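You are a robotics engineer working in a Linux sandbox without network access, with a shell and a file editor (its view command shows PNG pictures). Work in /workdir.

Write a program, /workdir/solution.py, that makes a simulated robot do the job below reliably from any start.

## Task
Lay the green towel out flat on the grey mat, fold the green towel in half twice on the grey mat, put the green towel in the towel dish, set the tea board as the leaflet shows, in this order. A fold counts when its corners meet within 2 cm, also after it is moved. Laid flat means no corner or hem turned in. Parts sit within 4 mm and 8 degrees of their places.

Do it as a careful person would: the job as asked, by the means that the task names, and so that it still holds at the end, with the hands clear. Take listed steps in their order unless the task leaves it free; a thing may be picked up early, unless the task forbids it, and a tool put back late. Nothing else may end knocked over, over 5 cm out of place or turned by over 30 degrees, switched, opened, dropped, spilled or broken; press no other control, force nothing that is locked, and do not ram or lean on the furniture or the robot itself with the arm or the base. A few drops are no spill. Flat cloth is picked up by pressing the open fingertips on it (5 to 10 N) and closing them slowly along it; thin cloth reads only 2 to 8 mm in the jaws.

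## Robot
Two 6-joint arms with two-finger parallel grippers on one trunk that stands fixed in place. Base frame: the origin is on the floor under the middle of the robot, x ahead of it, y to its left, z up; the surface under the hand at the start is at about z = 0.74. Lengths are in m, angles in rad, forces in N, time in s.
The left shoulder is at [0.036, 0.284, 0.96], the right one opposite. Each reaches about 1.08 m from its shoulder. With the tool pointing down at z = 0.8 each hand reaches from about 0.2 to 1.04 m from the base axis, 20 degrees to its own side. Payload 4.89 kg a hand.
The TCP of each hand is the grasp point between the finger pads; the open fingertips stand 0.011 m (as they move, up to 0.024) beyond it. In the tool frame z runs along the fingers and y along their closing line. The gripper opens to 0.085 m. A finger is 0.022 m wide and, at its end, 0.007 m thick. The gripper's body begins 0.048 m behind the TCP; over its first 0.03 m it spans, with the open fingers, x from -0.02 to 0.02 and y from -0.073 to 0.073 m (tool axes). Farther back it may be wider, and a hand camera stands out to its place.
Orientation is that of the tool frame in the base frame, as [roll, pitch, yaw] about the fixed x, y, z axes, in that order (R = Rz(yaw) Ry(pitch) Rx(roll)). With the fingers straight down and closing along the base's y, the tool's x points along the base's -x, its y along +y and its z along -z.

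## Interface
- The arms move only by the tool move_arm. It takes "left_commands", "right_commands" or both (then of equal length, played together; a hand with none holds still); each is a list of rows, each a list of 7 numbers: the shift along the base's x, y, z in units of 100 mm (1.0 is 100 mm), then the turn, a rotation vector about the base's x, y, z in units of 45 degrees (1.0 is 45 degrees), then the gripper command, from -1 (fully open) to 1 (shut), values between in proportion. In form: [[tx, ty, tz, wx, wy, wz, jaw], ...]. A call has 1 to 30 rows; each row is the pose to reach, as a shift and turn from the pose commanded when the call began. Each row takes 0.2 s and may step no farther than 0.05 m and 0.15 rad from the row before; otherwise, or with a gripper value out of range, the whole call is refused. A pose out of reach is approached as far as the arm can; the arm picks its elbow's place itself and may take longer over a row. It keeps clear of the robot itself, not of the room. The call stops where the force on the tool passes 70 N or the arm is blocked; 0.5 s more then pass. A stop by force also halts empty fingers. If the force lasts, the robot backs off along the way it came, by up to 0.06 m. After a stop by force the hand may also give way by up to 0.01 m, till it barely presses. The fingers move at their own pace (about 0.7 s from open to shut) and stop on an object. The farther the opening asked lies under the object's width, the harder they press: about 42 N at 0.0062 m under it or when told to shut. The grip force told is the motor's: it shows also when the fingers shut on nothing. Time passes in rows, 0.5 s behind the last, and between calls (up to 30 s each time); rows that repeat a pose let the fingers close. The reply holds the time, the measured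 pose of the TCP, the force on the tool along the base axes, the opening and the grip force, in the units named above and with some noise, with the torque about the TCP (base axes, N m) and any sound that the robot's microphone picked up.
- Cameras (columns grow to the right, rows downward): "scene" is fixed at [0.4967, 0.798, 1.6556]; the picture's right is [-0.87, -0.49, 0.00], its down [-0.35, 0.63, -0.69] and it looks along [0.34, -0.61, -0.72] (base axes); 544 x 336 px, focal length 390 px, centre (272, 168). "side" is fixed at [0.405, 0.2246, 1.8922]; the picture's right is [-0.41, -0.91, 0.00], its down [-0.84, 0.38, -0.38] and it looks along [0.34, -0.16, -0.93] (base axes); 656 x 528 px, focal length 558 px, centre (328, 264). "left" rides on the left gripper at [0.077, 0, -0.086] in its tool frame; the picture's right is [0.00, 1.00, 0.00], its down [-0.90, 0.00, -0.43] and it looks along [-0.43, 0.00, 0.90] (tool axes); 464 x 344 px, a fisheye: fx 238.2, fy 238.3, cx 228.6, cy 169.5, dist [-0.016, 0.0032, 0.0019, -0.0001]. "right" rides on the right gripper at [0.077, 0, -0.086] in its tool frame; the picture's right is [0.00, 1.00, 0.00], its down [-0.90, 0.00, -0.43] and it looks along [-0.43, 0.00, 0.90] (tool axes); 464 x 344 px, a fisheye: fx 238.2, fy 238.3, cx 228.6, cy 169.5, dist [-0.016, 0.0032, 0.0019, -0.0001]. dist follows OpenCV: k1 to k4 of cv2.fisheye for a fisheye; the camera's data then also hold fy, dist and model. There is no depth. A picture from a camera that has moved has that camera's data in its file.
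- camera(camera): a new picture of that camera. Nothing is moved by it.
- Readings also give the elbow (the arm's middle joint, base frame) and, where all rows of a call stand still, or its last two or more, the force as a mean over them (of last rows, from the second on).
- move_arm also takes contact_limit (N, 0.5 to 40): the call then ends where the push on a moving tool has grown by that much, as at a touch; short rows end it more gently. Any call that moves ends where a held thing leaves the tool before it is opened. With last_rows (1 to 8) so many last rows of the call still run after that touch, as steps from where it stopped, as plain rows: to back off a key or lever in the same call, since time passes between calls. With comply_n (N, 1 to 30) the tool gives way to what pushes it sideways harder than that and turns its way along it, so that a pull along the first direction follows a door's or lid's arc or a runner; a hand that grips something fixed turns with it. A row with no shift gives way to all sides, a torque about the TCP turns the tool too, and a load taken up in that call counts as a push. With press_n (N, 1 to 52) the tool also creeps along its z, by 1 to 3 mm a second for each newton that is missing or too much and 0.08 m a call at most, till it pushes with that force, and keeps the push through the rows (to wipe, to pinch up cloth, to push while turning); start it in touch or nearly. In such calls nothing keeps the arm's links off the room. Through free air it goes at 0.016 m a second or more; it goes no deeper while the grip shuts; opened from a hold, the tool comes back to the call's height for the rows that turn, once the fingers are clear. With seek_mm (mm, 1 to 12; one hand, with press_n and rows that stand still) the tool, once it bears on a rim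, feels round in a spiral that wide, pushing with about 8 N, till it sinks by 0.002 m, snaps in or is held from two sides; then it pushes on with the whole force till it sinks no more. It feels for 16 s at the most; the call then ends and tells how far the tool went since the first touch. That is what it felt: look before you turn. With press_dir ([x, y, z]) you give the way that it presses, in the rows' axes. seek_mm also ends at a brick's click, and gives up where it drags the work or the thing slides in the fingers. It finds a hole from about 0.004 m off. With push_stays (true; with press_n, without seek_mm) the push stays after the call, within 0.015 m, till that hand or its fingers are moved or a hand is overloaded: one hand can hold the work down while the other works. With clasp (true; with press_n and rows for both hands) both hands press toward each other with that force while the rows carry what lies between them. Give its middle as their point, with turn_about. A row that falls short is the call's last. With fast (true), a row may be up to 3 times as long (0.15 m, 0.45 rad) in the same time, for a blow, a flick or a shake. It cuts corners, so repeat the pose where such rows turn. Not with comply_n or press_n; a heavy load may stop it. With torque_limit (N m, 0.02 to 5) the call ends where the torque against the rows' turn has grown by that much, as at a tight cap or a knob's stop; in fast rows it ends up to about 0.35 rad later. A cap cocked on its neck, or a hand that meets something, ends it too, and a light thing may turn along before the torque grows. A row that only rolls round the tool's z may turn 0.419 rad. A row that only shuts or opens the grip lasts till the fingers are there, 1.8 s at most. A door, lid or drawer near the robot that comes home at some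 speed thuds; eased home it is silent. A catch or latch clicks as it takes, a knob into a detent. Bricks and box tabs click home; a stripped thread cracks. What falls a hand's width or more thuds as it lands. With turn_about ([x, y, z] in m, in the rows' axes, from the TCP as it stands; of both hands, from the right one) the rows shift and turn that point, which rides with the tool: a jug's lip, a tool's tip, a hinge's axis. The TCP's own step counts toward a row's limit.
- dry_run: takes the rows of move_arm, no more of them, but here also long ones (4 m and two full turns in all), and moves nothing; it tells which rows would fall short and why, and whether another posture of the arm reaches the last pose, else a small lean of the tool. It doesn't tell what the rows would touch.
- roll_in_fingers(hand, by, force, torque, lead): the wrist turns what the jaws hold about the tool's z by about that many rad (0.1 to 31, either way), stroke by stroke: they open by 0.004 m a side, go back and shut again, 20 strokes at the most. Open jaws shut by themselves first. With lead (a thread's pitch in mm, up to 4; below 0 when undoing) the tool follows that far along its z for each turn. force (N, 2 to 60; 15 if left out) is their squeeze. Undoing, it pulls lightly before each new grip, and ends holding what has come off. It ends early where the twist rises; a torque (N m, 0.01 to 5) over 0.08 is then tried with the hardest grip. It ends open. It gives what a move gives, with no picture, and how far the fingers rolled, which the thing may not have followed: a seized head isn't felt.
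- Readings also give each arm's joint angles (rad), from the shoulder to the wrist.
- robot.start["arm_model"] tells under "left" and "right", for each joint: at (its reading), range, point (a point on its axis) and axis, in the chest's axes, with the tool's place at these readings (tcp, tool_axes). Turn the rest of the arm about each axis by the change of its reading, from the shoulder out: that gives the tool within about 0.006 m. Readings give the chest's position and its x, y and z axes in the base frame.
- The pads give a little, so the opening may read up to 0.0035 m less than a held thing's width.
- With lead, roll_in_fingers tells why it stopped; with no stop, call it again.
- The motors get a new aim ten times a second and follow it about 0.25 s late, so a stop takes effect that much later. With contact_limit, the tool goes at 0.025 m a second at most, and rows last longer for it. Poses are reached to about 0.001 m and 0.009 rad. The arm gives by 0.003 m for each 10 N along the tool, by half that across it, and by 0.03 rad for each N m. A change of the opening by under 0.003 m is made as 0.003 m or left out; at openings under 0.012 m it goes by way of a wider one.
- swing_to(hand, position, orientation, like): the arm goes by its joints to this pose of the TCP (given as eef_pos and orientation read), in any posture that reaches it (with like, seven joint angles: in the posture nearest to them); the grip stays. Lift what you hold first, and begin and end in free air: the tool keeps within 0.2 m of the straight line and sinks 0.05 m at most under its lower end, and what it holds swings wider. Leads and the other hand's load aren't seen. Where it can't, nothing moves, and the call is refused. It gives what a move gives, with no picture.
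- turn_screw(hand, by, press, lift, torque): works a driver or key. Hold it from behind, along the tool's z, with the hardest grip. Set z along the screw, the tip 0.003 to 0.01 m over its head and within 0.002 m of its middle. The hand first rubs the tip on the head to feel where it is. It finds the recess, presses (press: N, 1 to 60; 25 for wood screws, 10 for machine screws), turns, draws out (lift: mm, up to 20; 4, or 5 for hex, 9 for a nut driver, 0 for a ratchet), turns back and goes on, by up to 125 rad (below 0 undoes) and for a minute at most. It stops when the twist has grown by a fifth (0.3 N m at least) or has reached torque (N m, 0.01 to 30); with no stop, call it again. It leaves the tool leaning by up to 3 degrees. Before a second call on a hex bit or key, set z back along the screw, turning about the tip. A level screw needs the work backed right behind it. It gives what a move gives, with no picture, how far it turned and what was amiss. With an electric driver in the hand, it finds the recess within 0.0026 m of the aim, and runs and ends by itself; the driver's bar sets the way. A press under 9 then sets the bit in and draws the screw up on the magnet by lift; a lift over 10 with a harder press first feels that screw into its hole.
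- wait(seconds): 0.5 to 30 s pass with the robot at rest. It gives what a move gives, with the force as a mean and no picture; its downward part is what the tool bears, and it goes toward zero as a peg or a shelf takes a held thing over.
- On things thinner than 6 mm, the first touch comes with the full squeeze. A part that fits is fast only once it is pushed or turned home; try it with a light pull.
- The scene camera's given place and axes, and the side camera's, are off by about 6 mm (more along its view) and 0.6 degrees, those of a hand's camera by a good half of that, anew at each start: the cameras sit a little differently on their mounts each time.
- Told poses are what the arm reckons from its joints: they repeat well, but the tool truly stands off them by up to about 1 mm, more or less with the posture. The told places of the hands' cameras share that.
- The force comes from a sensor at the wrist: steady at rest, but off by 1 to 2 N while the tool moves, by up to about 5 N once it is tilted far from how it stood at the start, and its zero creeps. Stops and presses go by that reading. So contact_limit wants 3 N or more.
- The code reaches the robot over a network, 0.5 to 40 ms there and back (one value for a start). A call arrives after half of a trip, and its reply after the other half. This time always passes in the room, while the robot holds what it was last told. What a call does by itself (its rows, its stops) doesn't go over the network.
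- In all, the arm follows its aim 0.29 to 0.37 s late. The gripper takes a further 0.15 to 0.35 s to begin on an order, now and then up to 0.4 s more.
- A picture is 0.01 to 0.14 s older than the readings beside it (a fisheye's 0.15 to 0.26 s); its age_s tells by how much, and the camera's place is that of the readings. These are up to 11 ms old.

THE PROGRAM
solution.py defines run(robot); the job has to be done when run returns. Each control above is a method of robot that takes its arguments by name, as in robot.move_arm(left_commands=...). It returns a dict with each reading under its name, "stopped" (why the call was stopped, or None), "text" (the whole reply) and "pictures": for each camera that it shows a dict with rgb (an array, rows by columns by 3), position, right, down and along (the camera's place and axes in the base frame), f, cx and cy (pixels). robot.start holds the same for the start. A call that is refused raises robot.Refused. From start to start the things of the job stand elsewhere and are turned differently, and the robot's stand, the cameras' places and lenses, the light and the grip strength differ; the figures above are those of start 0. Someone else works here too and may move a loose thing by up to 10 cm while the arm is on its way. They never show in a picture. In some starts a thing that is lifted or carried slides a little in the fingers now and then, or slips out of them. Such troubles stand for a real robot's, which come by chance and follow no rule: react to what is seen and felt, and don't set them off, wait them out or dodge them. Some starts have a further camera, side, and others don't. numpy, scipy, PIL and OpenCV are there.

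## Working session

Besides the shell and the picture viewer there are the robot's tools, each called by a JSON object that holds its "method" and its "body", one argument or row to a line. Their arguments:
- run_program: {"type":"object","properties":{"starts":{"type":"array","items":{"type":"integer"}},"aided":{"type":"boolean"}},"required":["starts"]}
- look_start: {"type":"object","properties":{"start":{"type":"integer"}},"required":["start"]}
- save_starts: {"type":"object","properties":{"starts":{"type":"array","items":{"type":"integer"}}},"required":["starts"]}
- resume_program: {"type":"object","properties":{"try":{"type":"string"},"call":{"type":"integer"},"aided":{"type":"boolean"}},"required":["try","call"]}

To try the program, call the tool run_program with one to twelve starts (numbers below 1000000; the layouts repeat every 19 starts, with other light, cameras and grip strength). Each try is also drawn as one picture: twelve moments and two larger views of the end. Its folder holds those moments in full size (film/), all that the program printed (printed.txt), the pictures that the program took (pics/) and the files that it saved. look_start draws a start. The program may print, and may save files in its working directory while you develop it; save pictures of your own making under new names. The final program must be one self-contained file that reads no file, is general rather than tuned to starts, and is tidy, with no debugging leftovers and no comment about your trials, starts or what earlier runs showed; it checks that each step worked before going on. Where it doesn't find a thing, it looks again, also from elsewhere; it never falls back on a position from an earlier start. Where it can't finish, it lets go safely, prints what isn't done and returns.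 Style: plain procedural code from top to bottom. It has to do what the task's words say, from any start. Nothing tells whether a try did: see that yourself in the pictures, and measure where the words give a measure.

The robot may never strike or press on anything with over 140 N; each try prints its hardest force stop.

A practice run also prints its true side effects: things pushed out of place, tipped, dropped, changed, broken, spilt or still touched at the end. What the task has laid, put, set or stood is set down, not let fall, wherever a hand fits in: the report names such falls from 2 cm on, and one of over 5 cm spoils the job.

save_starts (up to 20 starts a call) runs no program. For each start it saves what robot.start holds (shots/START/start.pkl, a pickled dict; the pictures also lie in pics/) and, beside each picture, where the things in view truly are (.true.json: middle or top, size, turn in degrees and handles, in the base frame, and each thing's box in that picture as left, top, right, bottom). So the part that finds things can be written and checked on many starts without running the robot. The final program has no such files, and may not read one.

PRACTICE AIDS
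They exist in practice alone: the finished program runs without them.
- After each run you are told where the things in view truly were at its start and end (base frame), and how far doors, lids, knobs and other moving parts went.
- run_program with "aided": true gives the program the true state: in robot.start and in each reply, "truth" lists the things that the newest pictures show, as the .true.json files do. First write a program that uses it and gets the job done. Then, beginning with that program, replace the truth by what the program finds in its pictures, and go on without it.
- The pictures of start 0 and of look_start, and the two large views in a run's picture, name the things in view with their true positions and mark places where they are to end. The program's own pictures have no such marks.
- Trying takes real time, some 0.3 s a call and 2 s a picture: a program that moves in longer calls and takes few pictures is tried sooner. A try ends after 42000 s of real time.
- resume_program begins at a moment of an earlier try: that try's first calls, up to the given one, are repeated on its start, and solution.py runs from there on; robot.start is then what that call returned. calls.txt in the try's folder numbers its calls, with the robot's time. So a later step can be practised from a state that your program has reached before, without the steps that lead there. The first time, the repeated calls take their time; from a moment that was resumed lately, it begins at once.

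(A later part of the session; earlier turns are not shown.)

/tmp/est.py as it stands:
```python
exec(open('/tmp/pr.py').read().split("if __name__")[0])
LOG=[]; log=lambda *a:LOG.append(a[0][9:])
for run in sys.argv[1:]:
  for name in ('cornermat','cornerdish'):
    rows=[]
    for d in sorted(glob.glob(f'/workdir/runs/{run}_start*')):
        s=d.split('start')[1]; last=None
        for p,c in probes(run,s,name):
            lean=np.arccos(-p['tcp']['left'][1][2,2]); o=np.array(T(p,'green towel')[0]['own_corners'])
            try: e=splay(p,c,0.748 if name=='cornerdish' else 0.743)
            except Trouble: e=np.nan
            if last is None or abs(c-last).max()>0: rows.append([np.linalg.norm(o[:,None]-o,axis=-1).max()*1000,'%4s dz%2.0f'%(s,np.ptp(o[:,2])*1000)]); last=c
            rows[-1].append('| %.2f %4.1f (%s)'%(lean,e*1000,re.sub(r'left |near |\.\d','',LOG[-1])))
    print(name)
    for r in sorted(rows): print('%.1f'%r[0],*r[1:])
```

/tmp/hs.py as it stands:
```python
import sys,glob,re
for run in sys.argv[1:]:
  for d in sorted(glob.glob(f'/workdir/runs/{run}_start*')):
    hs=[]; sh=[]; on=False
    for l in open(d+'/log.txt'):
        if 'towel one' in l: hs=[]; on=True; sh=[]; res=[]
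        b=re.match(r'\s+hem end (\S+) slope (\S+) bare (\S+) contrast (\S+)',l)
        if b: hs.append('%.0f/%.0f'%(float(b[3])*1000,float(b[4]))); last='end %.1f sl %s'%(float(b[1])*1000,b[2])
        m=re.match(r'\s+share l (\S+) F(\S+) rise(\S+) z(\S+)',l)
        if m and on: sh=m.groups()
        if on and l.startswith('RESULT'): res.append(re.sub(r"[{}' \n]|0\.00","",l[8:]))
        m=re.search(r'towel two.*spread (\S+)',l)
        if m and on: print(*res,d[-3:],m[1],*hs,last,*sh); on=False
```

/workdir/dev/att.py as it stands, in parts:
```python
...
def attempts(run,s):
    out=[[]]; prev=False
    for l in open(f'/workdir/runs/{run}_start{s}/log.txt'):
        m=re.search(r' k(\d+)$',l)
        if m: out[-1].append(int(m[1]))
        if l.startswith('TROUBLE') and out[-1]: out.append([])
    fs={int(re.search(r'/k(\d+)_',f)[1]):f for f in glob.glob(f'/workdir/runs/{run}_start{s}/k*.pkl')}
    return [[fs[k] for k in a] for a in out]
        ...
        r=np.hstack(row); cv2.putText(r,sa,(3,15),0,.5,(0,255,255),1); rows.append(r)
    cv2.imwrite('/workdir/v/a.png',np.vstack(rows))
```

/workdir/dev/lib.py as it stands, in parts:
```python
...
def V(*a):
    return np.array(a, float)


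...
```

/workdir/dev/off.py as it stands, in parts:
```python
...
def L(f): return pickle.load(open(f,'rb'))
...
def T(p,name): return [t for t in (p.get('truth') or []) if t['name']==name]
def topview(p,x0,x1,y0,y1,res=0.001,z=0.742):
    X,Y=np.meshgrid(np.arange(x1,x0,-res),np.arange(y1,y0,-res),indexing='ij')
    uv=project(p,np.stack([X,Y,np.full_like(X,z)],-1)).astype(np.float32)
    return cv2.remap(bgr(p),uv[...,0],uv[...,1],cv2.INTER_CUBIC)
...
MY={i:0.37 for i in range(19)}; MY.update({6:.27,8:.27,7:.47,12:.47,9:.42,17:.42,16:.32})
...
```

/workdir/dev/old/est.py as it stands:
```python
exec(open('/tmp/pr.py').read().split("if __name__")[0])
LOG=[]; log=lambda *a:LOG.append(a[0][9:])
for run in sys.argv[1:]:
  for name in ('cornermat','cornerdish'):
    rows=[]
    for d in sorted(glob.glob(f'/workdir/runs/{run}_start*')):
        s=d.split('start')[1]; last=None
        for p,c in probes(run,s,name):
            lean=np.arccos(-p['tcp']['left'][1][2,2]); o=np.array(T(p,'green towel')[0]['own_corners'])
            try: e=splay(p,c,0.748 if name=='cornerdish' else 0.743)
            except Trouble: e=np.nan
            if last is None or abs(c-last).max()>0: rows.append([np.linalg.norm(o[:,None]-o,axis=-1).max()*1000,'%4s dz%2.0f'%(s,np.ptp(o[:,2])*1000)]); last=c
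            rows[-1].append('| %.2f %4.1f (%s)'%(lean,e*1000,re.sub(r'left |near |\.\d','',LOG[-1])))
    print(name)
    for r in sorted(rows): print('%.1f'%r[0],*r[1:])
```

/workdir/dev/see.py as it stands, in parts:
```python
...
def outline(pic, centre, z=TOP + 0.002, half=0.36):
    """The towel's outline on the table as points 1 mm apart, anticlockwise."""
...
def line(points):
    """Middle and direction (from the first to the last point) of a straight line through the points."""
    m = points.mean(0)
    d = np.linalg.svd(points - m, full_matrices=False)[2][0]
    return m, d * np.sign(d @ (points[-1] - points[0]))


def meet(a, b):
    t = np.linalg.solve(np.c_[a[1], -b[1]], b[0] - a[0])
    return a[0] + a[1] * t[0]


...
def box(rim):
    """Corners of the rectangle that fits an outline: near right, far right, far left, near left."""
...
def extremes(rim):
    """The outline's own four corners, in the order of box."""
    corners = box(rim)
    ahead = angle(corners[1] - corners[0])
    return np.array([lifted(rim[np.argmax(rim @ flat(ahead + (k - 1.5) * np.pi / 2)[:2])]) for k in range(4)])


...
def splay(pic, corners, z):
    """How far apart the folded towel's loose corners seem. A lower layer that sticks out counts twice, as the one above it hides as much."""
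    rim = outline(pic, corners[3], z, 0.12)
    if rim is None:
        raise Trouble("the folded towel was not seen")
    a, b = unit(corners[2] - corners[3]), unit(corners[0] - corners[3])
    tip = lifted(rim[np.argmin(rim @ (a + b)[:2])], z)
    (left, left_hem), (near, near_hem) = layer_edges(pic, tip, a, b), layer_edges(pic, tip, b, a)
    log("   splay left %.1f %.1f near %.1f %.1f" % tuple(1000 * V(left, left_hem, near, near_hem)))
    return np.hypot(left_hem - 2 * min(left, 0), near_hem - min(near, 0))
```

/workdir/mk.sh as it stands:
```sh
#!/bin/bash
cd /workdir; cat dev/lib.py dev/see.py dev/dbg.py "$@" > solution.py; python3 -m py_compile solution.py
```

```bash
cd /workdir && python3 /tmp/hs.py 078 079 | sort | cut -c1-140; grep -h "^end" runs/079_start*/log.txt | cut -c1-40
```

```text
l:19,r:22 107 0.219 11/2 11/8 6/8 end 2.1 sl -0.01 -0.15 9.2 0.0 0.7474
l:19,r:29 117 0.036 20/1 14/8 11/7 end 0.0 sl 0.03 -0.54 6.0 0.0 0.7475
l:24,r:2 131 0.167 3/8 8/8 3/7 end 0.0 sl -0.01 0.13 9.9 0.0 0.7469
l:24,r:24 114 0.053 18/2 14/8 5/7 end -0.3 sl -0.01 0.21 6.2 0.0 0.7479
l:24,r:24 114 0.215 6/2 8/8 6/2 end 0.0 sl -0.00 0.20 6.1 0.0 0.7487
l:24,r:24 128 0.197 9/2 9/6 5/7 end 0.9 sl -0.00 0.42 6.9 0.4 0.7467
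l:27,r:19 110 0.015 8/1 11/8 4/8 end -0.3 sl -0.00 -0.11 6.0 0.0 0.7468
l:27,r:23 118 0.023 12/2 8/7 3/6 end 0.3 sl -0.02 0.20 7.5 -1.2 0.7476
l:27,r:25 122 0.014 12/2 11/6 5/5 end 0.3 sl -0.01 -0.18 10.6 0.0 0.7465
l:28,r:2 114 0.018 6/2 7/8 9/8 5/8 end 0.3 sl 0.01 -0.35 5.3 0.0 0.7474
l:29,r:19 128 0.022 18/2 12/6 7/7 end 1.2 sl 0.01 -0.14 5.1 0.6 0.7476
l:29,r:29 106 0.021 12/2 6/8 8/8 4/6 end 0.0 sl -0.00 -0.55 10.5 0.0 0.7465
l:3,r:65 111 0.013 14/2 11/8 6/5 end 0.6 sl 0.01 0.23 5.4 0.5 0.7473
l:31,r:19 113 0.021 3/2 15/5 8/4 end 0.3 sl -0.00 0.43 8.8 0.3 0.7478
l:32,r:24 128 0.016 12/1 12/8 7/7 end 0.3 sl -0.01 -0.17 5.5 -0.5 0.7468
l:32,r:24 128 0.022 7/2 10/8 6/7 end 0.6 sl -0.00 -0.44 5.7 0.0 0.7469
l:32,r:27 118 0.014 8/2 5/8 10/8 6/6 end 0.6 sl -0.01 -0.29 7.0 0.0 0.7468
l:32,r:28 114 0.023 10/2 6/8 11/6 6/8 end 0.3 sl -0.01 -0.48 7.5 -1.3 0.7480
l:32,r:29 102 0.015 20/2 7/8 10/8 6/8 end 0.3 sl 0.01 -0.44 5.1 0.2 0.7473
l:32,r:29 116 0.017 15/2 5/8 8/8 5/8 end -0.6 sl -0.00 -0.45 7.0 0.0 0.7479
l:32,r:32 104 0.017 7/1 6/8 10/8 4/7 end -0.9 sl -0.00 0.18 6.8 0.0 0.7466
l:32,r:75 130 0.017 7/2 12/7 7/8 end 0.9 sl -0.00 0.06 9.5 0.0 0.7480
l:33,r:3 107 0.028 7/2 8/8 5/7 end 1.8 sl -0.01 -0.49 8.8 0.0 0.7481
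l:36,r:23 108 0.015 7/2 12/7 6/8 end 0.9 sl -0.00 -0.54 7.2 -0.9 0.7484
l:36,r:24 131 0.014 22/2 6/8 10/8 5/7 end 0.0 sl -0.00 0.46 7.3 0.4 0.7464
l:36,r:32 115 0.018 5/2 6/8 8/8 5/7 end -0.3 sl -0.01 -0.03 6.8 0.0 0.7467
l:36,r:33 t99 0.016 21/2 10/8 5/8 end 0.6 sl -0.00 -0.28 10.1 0.0 0.7477
l:39,r:28 119 0.014 19/2 8/8 4/7 end 0.3 sl -0.01 -0.38 7.7 0.0 0.7481
l:4,r:21 118 0.016 10/2 6/8 9/8 4/8 end 0.6 sl -0.00 -0.03 6.2 0.0 0.7467
l:4,r:27 118 0.017 20/2 13/8 6/8 end -0.3 sl -0.00 0.43 8.5 0.0 0.7465
l:41,r:2 130 0.015 11/2 12/7 6/8 end 0.6 sl -0.01 0.27 9.3 0.0 0.7481
l:41,r:36 112 0.016 15/2 11/7 4/8 end 0.9 sl 0.01 0.19 6.2 0.0 0.7489
l:43,r:19 103 0.012 13/1 11/8 7/8 end 0.9 sl -0.00 -0.48 7.4 0.0 0.7466
l:44,r:23 109 0.019 5/2 14/8 7/6 end -0.6 sl -0.01 0.19 6.2 0.0 0.7480
l:44,r:36 126 0.010 9/2 9/8 6/7 end -0.6 sl -0.02 0.26 6.6 -1.3 0.7472
l:48,r:19 128 0.013 10/2 7/7 9/6 6/6 end 1.2 sl 0.01 -0.50 6.0 0.6 0.7480
l:48,r:67 120 0.013 5/2 11/8 5/5 end -0.3 sl -0.00 -0.09 5.7 -0.6 0.7470
end t=2411.2 wall=7076  | l [0.5097, 0.5
end t=665.5 wall=1259  | l [0.5113, 0.51
end t=696.9 wall=1326  | l [0.5106, 0.51
end t=922.6 wall=1959  | l [0.5098, 0.51
end t=1982.9 wall=4678  | l [0.5096, 0.5
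end t=723.7 wall=1408  | l [0.5111, 0.51
end t=681.8 wall=1327  | l [0.5108, 0.41
end t=646.8 wall=1258  | l [0.5087, 0.42
end t=694.1 wall=1334  | l [0.5111, 0.61
end t=2456.8 wall=7049  | l [0.5105, 0.5
end t=1049.0 wall=2260  | l [0.5119, 0.4
end t=1043.9 wall=2201  | l [0.5095, 0.5
```

```bash
cd /workdir && python3 - <<'E'
s=open('dev/see.py').read()
s=s.replace("    return np.hypot(left_hem - 2 * min(left, 0), near_hem - min(near, 0))","    return np.hypot(left_hem - left + max(0, -left - 0.003), near_hem - near)")
open('dev/see.py','w').write(s)
E
python3 /tmp/est.py 079 | cut -c1-170
```

```text
cornermat
10.2  126 dz 5 | 0.35  5.7 (-1 2 -2 1) | 0.35  4.7 (-1 1 -2 0) | 0.25  4.5 (-1 1 -1 1) | 0.25  4.3 (-2 1 -1 1)
12.8  128 dz 9 | 0.35 13.6 (-3 8 -6 0) | 0.35 13.0 (-2 8 -6 -0) | 0.25 11.5 (-2 7 -6 -1) | 0.25 11.3 (-2 7 -6 -1)
13.5  120 dz 2 | 0.35  5.4 (-1 -0 -2 2) | 0.35  4.5 (-1 -1 -1 2) | 0.25  4.2 (-1 -0 -3 1) | 0.25  3.9 (-1 -1 -2 1)
13.6  119 dz 6 | 0.35 15.3 (-2 11 -2 3) | 0.35 14.6 (-3 11 -2 0) | 0.25 13.7 (-1 11 -4 -0) | 0.25 14.1 (-2 11 -3 0)
13.7  118 dz11 | 0.35 15.9 (-1 11 -1 6) | 0.35 14.6 (-1 10 -2 5) | 0.25 13.0 (-1 10 -1 3) | 0.25 11.9 (-1 9 -1 2)
14.2  131 dz 4 | 0.35  8.3 (-2 3 -2 4) | 0.35  7.3 (-2 2 -1 4) | 0.25  6.4 (-2 0 -2 3) | 0.25  5.9 (-1 1 -2 2)
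14.3  122 dz 5 | 0.35 10.8 (-6 -1 -3 3) | 0.35  9.6 (-5 -1 -3 2) | 0.25  9.5 (-6 -1 -3 2) | 0.25  8.6 (-5 -1 -2 2)
15.0  130 dz 9 | 0.35  8.1 (-0 5 -2 2) | 0.35  7.4 (-0 4 -3 2) | 0.25  7.2 (-1 3 -3 2) | 0.25  6.8 (-1 3 -2 1)
15.6  128 dz 6 | 0.35 19.9 (-3 15 -3 1) | 0.35 19.3 (-3 15 -3 -0) | 0.25 18.2 (-2 14 -3 1) | 0.25 17.8 (-2 14 -2 -0)
16.4  118 dz11 | 0.35  8.2 (-1 2 -0 6) | 0.35  8.3 (-0 3 -0 6) | 0.25  6.0 (-1 -1 -1 5) | 0.25  6.0 (-2 -1 -0 5)
16.6  130 dz 4 | 0.35 15.0 (-3 11 -2 0) | 0.35 15.9 (-4 10 -1 1) | 0.25 14.7 (-3 10 -1 0) | 0.25 15.3 (-4 8 -1 1)
16.6  118 dz 7 | 0.35 11.5 (-1 7 -2 4) | 0.35 12.1 (-1 8 -2 4) | 0.25  9.8 (-0 7 -3 2) | 0.25 10.2 (-1 6 -2 2)
16.9  116 dz 6 | 0.35 17.7 (-1 15 -2 3) | 0.35 16.1 (-1 14 -2 0) | 0.25 15.3 (-1 14 -2 0) | 0.25 15.2 (-1 13 -1 1)
17.9  115 dz10 | 0.35 14.9 (-2 10 -2 4) | 0.35 14.8 (-2 10 -2 4) | 0.25 11.8 (-2 7 -2 2) | 0.25 11.6 (-2 8 -2 1)
18.0  114 dz 6 | 0.35 17.0 (-1 14 -2 5) | 0.35 16.4 (-0 13 -3 4) | 0.25 15.3 (-1 12 -3 3) | 0.25 14.5 (-1 11 -3 2)
21.7  128 dz14 | 0.35 19.1 (-1 15 -3 5) | 0.35 18.1 (-1 14 -3 3) | 0.25 16.4 (-1 12 -4 4) | 0.25 16.4 (-1 12 -4 4)
22.4  128 dz13 | 0.35 24.6 (-1 21 -1 7) | 0.35 23.3 (-1 20 -1 5) | 0.25 21.7 (-1 19 -2 3) | 0.26 21.8 (-1 20 -3 2)
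22.8  114 dz 6 | 0.35 20.7 (-1 18 -2 4) | 0.35 20.2 (-1 17 -2 4) | 0.26 19.5 (-1 16 -3 4) | 0.26 20.8 (-1 17 -2 4)
22.9  118 dz12 | 0.35 23.6 (-8 2 -1 15) | 0.35 22.8 (-8 1 -2 14) | 0.26 20.5 (-9 -1 -2 12) | 0.26 20.2 (-9 -1 -1 13)
36.4  117 dz10 | 0.35 11.9 (-4 6 -3 -0) | 0.35  5.3 (-3 0 -3 -1) | 0.25  9.8 (-4 4 -4 -1) | 0.25  9.8 (-3 4 -4 -0)
52.8  114 dz 7 | 0.35 26.7 (-1 25 -7 -1) | 0.35 26.8 (-1 25 -6 -1) | 0.25 25.0 (-1 23 -7 -1) | 0.25 25.4 (-1 23 -7 -2)
cornerdish
5.9  126 dz 4 | 0.35  5.2 (-3 -0 -1 1) | 0.35  5.9 (-4 0 -1 1) | 0.25  0.9 (-3 -3 -2 -1) | 0.25  0.3 (-3 -3 -2 -1)
10.6  120 dz 3 | 0.35  4.5 (-2 -2 -2 2) | 0.35  4.8 (-1 -1 -3 1) | 0.25  0.7 (-2 -1 -3 -2) | 0.25  0.7 (-1 -1 -3 -2)
11.4  131 dz 2 | 0.35  8.5 (-4 2 -2 0) | 0.35  7.4 (-4 2 -2 -0) | 0.25  5.0 (-4 -0 -2 -1) | 0.25  5.0 (-4 -0 -2 -1)
12.2  122 dz 4 | 0.35 11.0 (-4 2 -4 1) | 0.35 10.5 (-4 2 -4 2) | 0.25  7.3 (-3 1 -4 0) | 0.25  7.1 (-3 1 -4 0)
12.7  118 dz12 | 0.35 11.9 (-1 6 -4 4) | 0.35 11.9 (-1 6 -4 4) | 0.25  8.3 (-2 4 -2 2) | 0.25  8.8 (-2 4 -2 2)
12.9  130 dz 9 | 0.35 15.7 (-6 4 -3 3) | 0.35  9.6 (-6 -2 -3 3) | 0.25 12.9 (-6 2 -3 1) | 0.25 12.5 (-5 2 -3 1)
14.5  115 dz 7 | 0.35 12.0 (-1 10 -5 -2) | 0.35 11.9 (-1 10 -5 -2) | 0.25 12.9 (-1 10 -6 -0) | 0.25 12.9 (-1 10 -6 -0)
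16.3  116 dz 5 | 0.35 18.2 (-3 13 -3 1) | 0.35 17.5 (-3 13 -3 1) | 0.25 15.9 (-2 12 -4 -0) | 0.25 15.9 (-1 13 -5 -1)
16.4  119 dz 7 | 0.36 16.5 (-2 13 -3 1) | 0.36 16.7 (-2 13 -3 2) | 0.25 15.2 (-1 13 -4 0) | 0.25 16.0 (-1 13 -4 2)
18.7  128 dz11 | 0.35 25.4 (-4 18 -3 5) | 0.35 26.2 (-4 17 -2 7) | 0.24 23.2 (-3 17 -3 5) | 0.24 23.6 (-4 16 -3 6)
19.7  114 dz 6 | 0.35 21.0 (-6 11 -2 2) | 0.35 21.6 (-6 11 -2 3) | 0.25 19.0 (-6 8 -2 -2) | 0.25 19.0 (-6 9 -2 -2)
24.5  128 dz16 | 0.35 23.0 (-1 19 -1 6) | 0.35 22.4 (-2 18 -1 6) | 0.25 19.1 (-1 16 -1 5) | 0.25 19.6 (-1 15 -1 7)
29.4  117 dz 8 | 0.35 11.0 (-1 1 -1 9) | 0.35 11.3 (-1 1 -1 9) | 0.25  8.4 (-1 1 -1 6) | 0.25  8.4 (-1 1 -1 6)
```

```bash
cd /workdir && for s in 114 128 118; do echo == $s; grep -E "^(TROUBLE|FLAT|SPLAY)" runs/079_start$s/log.txt | cut -c1-110; done; grep -h -B1 "TROUBLE the towel does not lie flat" runs/07[5-9]_start*/log.txt | grep FLAT
```

```text
== 114
FLAT [0.317 0.315] blunt 0.005 [-0.032 -0.029  0.   ] -0.01
SPLAY 0.0160
SPLAY 0.0220
TROUBLE the loose corners of the folded towel do not meet
FLAT [0.311 0.312] blunt 0.014 [-0.032 -0.025  0.   ] -0.03
SPLAY 0.0222
TROUBLE the loose corners of the folded towel do not meet
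FLAT [0.311 0.312] blunt 0.016 [-0.03  -0.022  0.   ] -0.04
TROUBLE the towel does not lie flat on the mat
TROUBLE the towel fell
FLAT [0.316 0.311] blunt 0.007 [-0.031 -0.032  0.   ] 0.01
TROUBLE the corners of the folded towel do not meet
FLAT [0.315 0.312] blunt 0.014 [-0.032 -0.04   0.   ] 0.02
TROUBLE the towel does not lie flat on the mat
TROUBLE the towel did not come down spread out
FLAT [0.317 0.313] blunt 0.008 [-0.035 -0.034  0.   ] 0.02
SPLAY 0.0262
TROUBLE the loose corners of the folded towel do not meet
== 128
FLAT [0.311 0.311] blunt 0.011 [-0.028 -0.036  0.   ] 0.06
SPLAY 0.0206
TROUBLE the loose corners of the folded towel do not meet
TROUBLE the towel did not come down spread out
FLAT [0.315 0.307] blunt 0.006 [-0.035 -0.035  0.   ] 0.0
SPLAY 0.0139
SPLAY 0.0258
TROUBLE the loose corners of the folded towel do not meet
FLAT [0.313 0.312] blunt 0.007 [-0.03  -0.035  0.   ] 0.04
TROUBLE the corners of the folded towel do not meet
TROUBLE both free corners were pinched at once
TROUBLE no corner of the hanging towel could be caught
FLAT [0.313 0.309] blunt 0.010 [-0.033 -0.027  0.   ] 0.01
SPLAY 0.0175
SPLAY 0.0219
TROUBLE the loose corners of the folded towel do not meet
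FLAT [0.311 0.31 ] blunt 0.010 [-0.025 -0.04   0.   ] 0.06
SPLAY 0.0240
TROUBLE the loose corners of the folded towel do not meet
== 118
FLAT [0.318 0.312] blunt 0.003 [-0.033 -0.002  0.   ] 0.0
SPLAY 0.0110
TROUBLE the towel does not lie inside the dish
FLAT [0.317 0.312] blunt 0.006 [-0.032 -0.005  0.   ] 0.01
SPLAY 0.0226
TROUBLE the loose corners of the folded towel do not meet
FLAT [0.317 0.312] blunt 0.005 [-0.033 -0.004  0.   ] 0.01
SPLAY 0.0066
TROUBLE the towel does not lie inside the dish
FLAT [0.315 0.314] blunt 0.005 [-0.036 -0.     0.   ] -0.01
SPLAY 0.0134
SPLAY 0.0106
TROUBLE the lid has been moved
TROUBLE the lid did not go into its place
FLAT [0.29  0.312] blunt 0.005 [-0.022 -0.039  0.   ] 0.05
FLAT [0.315 0.314] blunt 0.017 [-0.024 -0.012  0.   ] 0.06
FLAT [0.31  0.312] blunt 0.120 [-0.028  0.007  0.   ] -0.01
FLAT [0.308 0.308] blunt 0.019 [-0.02  -0.039  0.   ] 0.07
FLAT [0.311 0.312] blunt 0.016 [-0.03  -0.022  0.   ] -0.04
FLAT [0.315 0.312] blunt 0.014 [-0.032 -0.04   0.   ] 0.02
FLAT [0.311 0.301] blunt 0.007 [-0.032 -0.035  0.   ] 0.04
```

```bash
cd /workdir && cat > /tmp/fq.py <<'E'
exec(open('/workdir/dev/att.py').read().split("if __name__")[0])
def sharp(rim):
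    ex=extremes(rim); out=[]
    idx=[np.argmin(np.linalg.norm(rim-e[:2],axis=1)) for e in ex]
    ls=[line(np.roll(rim,-idx[k],0)[30:(idx[(k+1)%4]-idx[k])%len(rim)-30]) for k in range(4)]
    return max(np.linalg.norm(rim-meet(ls[k-1],ls[k]),axis=1).min() for k in range(4))
rows=[]
for run in sys.argv[1:]:
  for d in sorted(glob.glob(f'/workdir/runs/{run}_start*')):
    s=int(d.split('start')[1]); my=MY[s%19]
    for a,fs in enumerate(attempts(run,s)):
        w=[f for f in fs if f.endswith('_walk.pkl')]
        if not w: continue
        p=L(w[-1]); rim=outline(p,V(.81,my,0)); t=T(p,'green towel')
        if rim is None or not t: continue
        c=box(rim); sides=np.linalg.norm(c[[1,3]]-c[0],axis=1); bl=max(np.linalg.norm(rim-q[:2],axis=1).min() for q in c)
        o=np.array(t[0]['own_corners']); ex=extremes(rim); D=np.sort(np.linalg.norm(o[:,None]-o,axis=-1)[np.triu_indices(4,1)])
        two=[f for f in fs if f.endswith('_two.pkl')]; sp=''
        if two: oo=np.array(T(L(two[-1]),'green towel')[0]['own_corners']); sp='two %.0f'%(np.linalg.norm(oo[:,None]-oo,axis=-1).max()*1000)
        try: sh=sharp(rim)
        except Exception as e: sh=9
        hems=np.linalg.norm(ex-np.roll(ex,1,0),axis=1)
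        rows.append((sh,'%s %d:%d sharp %.1f blunt %.1f sides %s hems %.0f open %.2f truehem %.0f diag %.0f %.0f in %.0f %s'%(run,s,a+1,sh*1000,bl*1000,(sides*1000).round(),hems.min()*1000,t[0]['lies_open'],D[0]*1000,D[4]*1000,D[5]*1000,max(np.linalg.norm((ex-q)[:,:2],axis=1).min() for q in o)*1000,sp)))
for r in sorted(rows): print(r[1])
E
python3 /tmp/fq.py 078 079
```

```text
079 130:1 sharp 2.8 blunt 3.2 sides [314. 312.] hems 308 open 1.00 truehem 310 diag 443 449 in 4 two 17
079 118:4 sharp 2.9 blunt 4.7 sides [315. 314.] hems 307 open 1.00 truehem 309 diag 444 445 in 3 two 14
078 107:2 sharp 3.7 blunt 6.7 sides [316. 312.] hems 308 open 0.99 truehem 308 diag 438 438 in 11 two 28
078 102:1 sharp 3.8 blunt 6.7 sides [314. 313.] hems 306 open 0.99 truehem 309 diag 439 448 in 5 two 15
078 110:1 sharp 4.0 blunt 4.2 sides [314. 314.] hems 309 open 1.00 truehem 311 diag 443 446 in 3 two 15
079 118:1 sharp 4.1 blunt 3.2 sides [318. 312.] hems 310 open 1.00 truehem 311 diag 444 444 in 2 two 17
079 119:1 sharp 4.2 blunt 7.0 sides [313. 308.] hems 300 open 0.99 truehem 303 diag 434 444 in 4 two 14
079 117:1 sharp 4.4 blunt 6.8 sides [311. 301.] hems 296 open 0.96 truehem 295 diag 433 441 in 5 
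078 111:1 sharp 4.4 blunt 4.4 sides [314. 309.] hems 306 open 0.99 truehem 306 diag 441 442 in 6 two 13
079 115:1 sharp 4.4 blunt 3.8 sides [315. 313.] hems 306 open 1.00 truehem 307 diag 441 445 in 3 two 18
079 126:1 sharp 4.9 blunt 8.3 sides [313. 313.] hems 306 open 1.00 truehem 310 diag 440 447 in 5 two 10
078 104:1 sharp 4.9 blunt 4.6 sides [314. 312.] hems 307 open 1.00 truehem 308 diag 442 444 in 6 two 17
079 131:2 sharp 5.0 blunt 5.5 sides [319. 314.] hems 307 open 1.00 truehem 303 diag 441 442 in 3 two 14
078 109:1 sharp 5.4 blunt 5.0 sides [316. 308.] hems 304 open 0.98 truehem 305 diag 436 441 in 7 two 19
078 108:2 sharp 5.4 blunt 8.6 sides [315. 314.] hems 306 open 1.00 truehem 307 diag 438 449 in 4 two 15
078 107:1 sharp 5.5 blunt 5.2 sides [315. 315.] hems 310 open 0.99 truehem 313 diag 440 446 in 4 two 219
079 130:2 sharp 5.7 blunt 5.7 sides [316. 310.] hems 305 open 0.98 truehem 307 diag 440 442 in 4 two 15
079 114:1 sharp 5.8 blunt 5.6 sides [317. 315.] hems 308 open 1.00 truehem 310 diag 442 444 in 3 two 18
079 114:2 sharp 5.9 blunt 13.5 sides [311. 311.] hems 296 open 0.97 truehem 302 diag 433 446 in 5 two 23
078 99:1 sharp 5.9 blunt 5.4 sides [307. 307.] hems 301 open 0.98 truehem 307 diag 435 448 in 6 two 16
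079 118:3 sharp 6.2 blunt 5.0 sides [317. 312.] hems 307 open 1.00 truehem 309 diag 437 441 in 3 two 16
079 114:3 sharp 6.3 blunt 15.3 sides [311. 312.] hems 295 open 0.98 truehem 287 diag 419 444 in 9 
078 106:1 sharp 6.3 blunt 6.4 sides [317. 309.] hems 300 open 0.97 truehem 301 diag 440 440 in 2 two 21
079 116:1 sharp 7.0 blunt 7.3 sides [316. 316.] hems 308 open 1.00 truehem 306 diag 437 445 in 2 two 17
079 118:2 sharp 7.2 blunt 5.9 sides [317. 312.] hems 302 open 0.99 truehem 304 diag 441 441 in 4 two 23
079 128:3 sharp 7.3 blunt 6.3 sides [315. 308.] hems 299 open 1.00 truehem 301 diag 436 440 in 4 two 13
079 114:5 sharp 7.5 blunt 6.5 sides [316. 311.] hems 304 open 0.98 truehem 305 diag 437 443 in 5 two 215
079 128:1 sharp 7.6 blunt 10.5 sides [311. 310.] hems 296 open 0.98 truehem 294 diag 415 444 in 15 two 16
079 131:1 sharp 7.7 blunt 10.7 sides [319. 307.] hems 298 open 0.97 truehem 297 diag 439 439 in 2 two 167
078 112:1 sharp 7.9 blunt 7.4 sides [316. 311.] hems 305 open 0.99 truehem 307 diag 438 445 in 4 two 16
079 120:1 sharp 7.9 blunt 7.5 sides [314. 306.] hems 299 open 0.98 truehem 304 diag 437 442 in 4 two 13
079 128:7 sharp 8.6 blunt 10.4 sides [313. 310.] hems 299 open 0.98 truehem 302 diag 432 445 in 4 two 22
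078 103:1 sharp 9.2 blunt 12.0 sides [314. 306.] hems 290 open 0.98 truehem 291 diag 435 439 in 5 two 12
079 117:2 sharp 9.6 blunt 13.1 sides [305. 306.] hems 293 open 0.95 truehem 298 diag 421 447 in 6 two 36
079 114:6 sharp 10.2 blunt 14.4 sides [315. 313.] hems 297 open 0.99 truehem 298 diag 423 448 in 3 
079 114:8 sharp 10.5 blunt 7.4 sides [317. 313.] hems 302 open 0.99 truehem 304 diag 429 442 in 7 two 53
079 128:4 sharp 11.2 blunt 6.7 sides [313. 312.] hems 297 open 0.99 truehem 299 diag 426 439 in 16 two 197
079 122:1 sharp 11.3 blunt 9.9 sides [313. 311.] hems 291 open 0.98 truehem 301 diag 425 440 in 12 two 14
079 128:8 sharp 14.5 blunt 9.4 sides [311. 310.] hems 298 open 0.97 truehem 291 diag 417 437 in 13 two 22
078 113:1 sharp 15.0 blunt 10.8 sides [313. 308.] hems 296 open 0.99 truehem 299 diag 420 444 in 12 two 21
```

```bash
cd /workdir && cat > /tmp/fv.py <<'E'
exec(open('/workdir/dev/att.py').read().split("if __name__")[0])
ims=[]
for a in sys.argv[1:]:
    run,s,k=a.split(':'); s=int(s); my=MY[s%19]
    p=L([f for f in attempts(run,s)[int(k)-1] if f.endswith('_walk.pkl')][-1]); o=np.array(T(p,'green towel')[0]['own_corners']); c=o.mean(0)
    res=0.00095; h=0.185
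    im=topview(p,c[0]-h,c[0]+h,c[1]-h,c[1]+h,res,0.743); im=np.clip(255*(im/255.)**.7,0,255).astype(np.uint8)[:388,:388].copy()
    for q in o:
        at=(int((c[1]+h-q[1])/res),int((c[0]+h-q[0])/res)); cv2.circle(im,at,2,(0,0,255),-1); cv2.putText(im,'%.0f'%(q[2]*1000-741),(at[0]+(12 if at[0]<200 else -25),at[1]+(25 if at[1]<200 else -15)),0,.4,(0,0,255),1)
    cv2.putText(im,a+' top %.0f'%(T(p,'green towel')[0]['top_z']*1000-741),(120,190),0,.5,(0,255,255),1); ims.append(im)
while len(ims)%4: ims.append(ims[0]*0)
cv2.imwrite('/workdir/v/a.png',np.vstack([np.hstack(ims[i:i+4]) for i in range(0,len(ims),4)]))
E
rm -f v/a.png; python3 /tmp/fv.py 079:122:1 078:113:1 079:128:1 079:128:4 079:128:8 078:107:2 079:114:3 079:114:6 079:117:2 079:114:8 078:103:1 079:128:7
```

```text
(no output)
```

View /workdir/v/a.png

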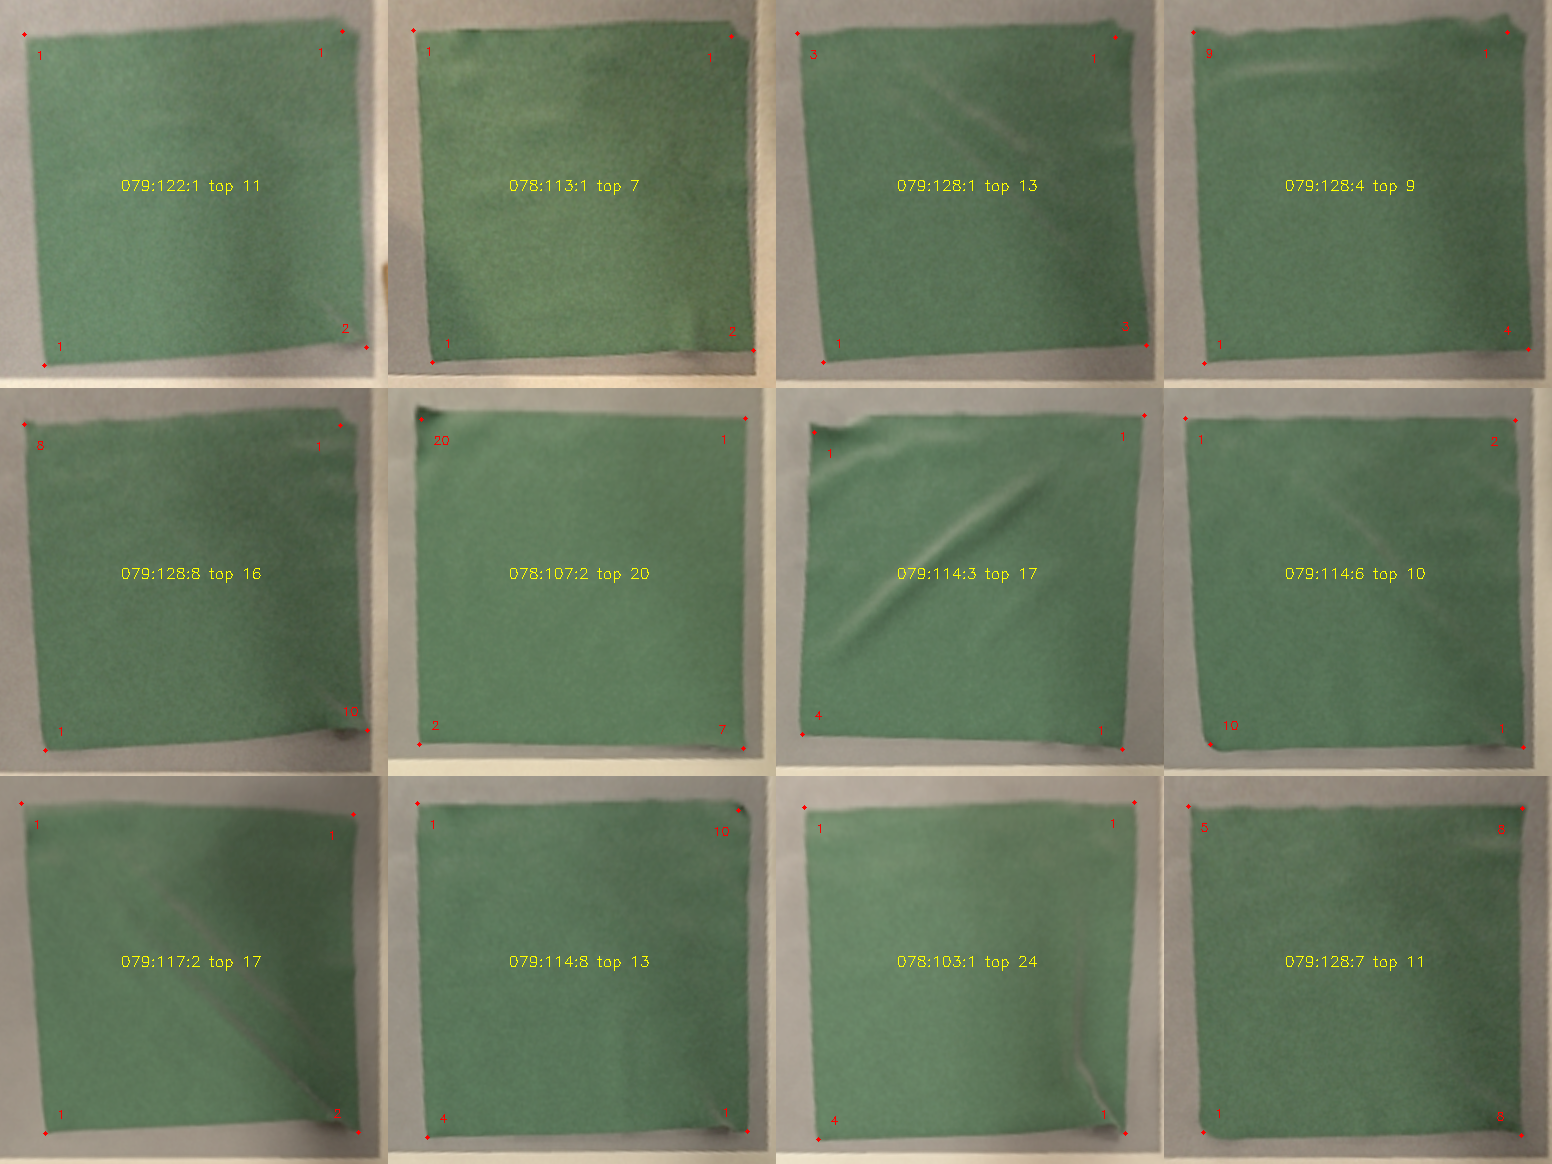

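```bash
cd /workdir && cat > /tmp/fw.py <<'E'
exec(open('/workdir/dev/att.py').read().split("if __name__")[0])
rows=[]
for a in sys.argv[1:]:
    run,s,k=a.split(':'); s=int(s); my=MY[s%19]; fs=attempts(run,s)[int(k)-1]; ims=[]
    sh=L([f for f in fs if f.endswith('_sheet.pkl')][0]); o=np.array(T(sh,'green towel')[0]['own_corners']); low=o[np.argsort(o[:,2])[:2]]; print(a,'hanging low corners',low[np.argsort(low[:,1])].tolist(),'R',sh['tcp']['right'][0].round(3))
    for f in [f for f in fs if f.endswith(('_spread.pkl','_walk.pkl'))][:10]:
        p=L(f); o=np.array(T(p,'green towel')[0]['own_corners']); c=o[np.argmax(o@[1,-1,0])]
        res=0.0006; h=0.045
        im=topview(p,c[0]-h-.01,c[0]+h-.01,c[1]-h+.01,c[1]+h+.01,res,0.743); im=np.clip(255*(im/255.)**.7,0,255).astype(np.uint8)[:148,:148].copy()
        cv2.circle(im,(int((h+.01)/res),int((h-.01)/res)),2,(0,0,255),-1); cv2.putText(im,'x%.3f z%.0f'%(c[0],c[2]*1000-741),(3,142),0,.4,(0,255,255),1); ims.append(im)
    while len(ims)<10: ims.append(ims[0]*0)
    r=np.hstack(ims); cv2.putText(r,a,(3,12),0,.4,(0,255,255),1); rows.append(r)
cv2.imwrite('/workdir/v/a.png',np.vstack(rows))
E
rm -f v/a.png; python3 /tmp/fw.py 079:122:1 078:113:1 079:128:1 079:128:4 079:128:8 079:114:8 079:130:1 079:118:1
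```

```text
079:122:1 hanging low corners [[0.818, 0.124, 0.784], [0.838, 0.427, 0.774]] R [0.842 0.112 1.066]
078:113:1 hanging low corners [[0.803, 0.22, 0.797], [0.829, 0.518, 0.773]] R [0.844 0.209 1.066]
079:128:1 hanging low corners [[0.809, 0.223, 0.788], [0.845, 0.523, 0.77]] R [0.844 0.209 1.066]
079:128:4 hanging low corners [[0.804, 0.22, 0.779], [0.871, 0.513, 0.774]] R [0.844 0.209 1.066]
079:128:8 hanging low corners [[0.82, 0.203, 0.79], [0.809, 0.513, 0.778]] R [0.845 0.209 1.066]
079:114:8 hanging low corners [[0.837, 0.228, 0.782], [0.864, 0.531, 0.773]] R [0.844 0.212 1.066]
079:130:1 hanging low corners [[0.883, 0.132, 0.78], [0.825, 0.437, 0.742]] R [0.845 0.161 1.066]
079:118:1 hanging low corners [[0.832, 0.245, 0.776], [0.832, 0.559, 0.774]] R [0.844 0.238 1.066]
```

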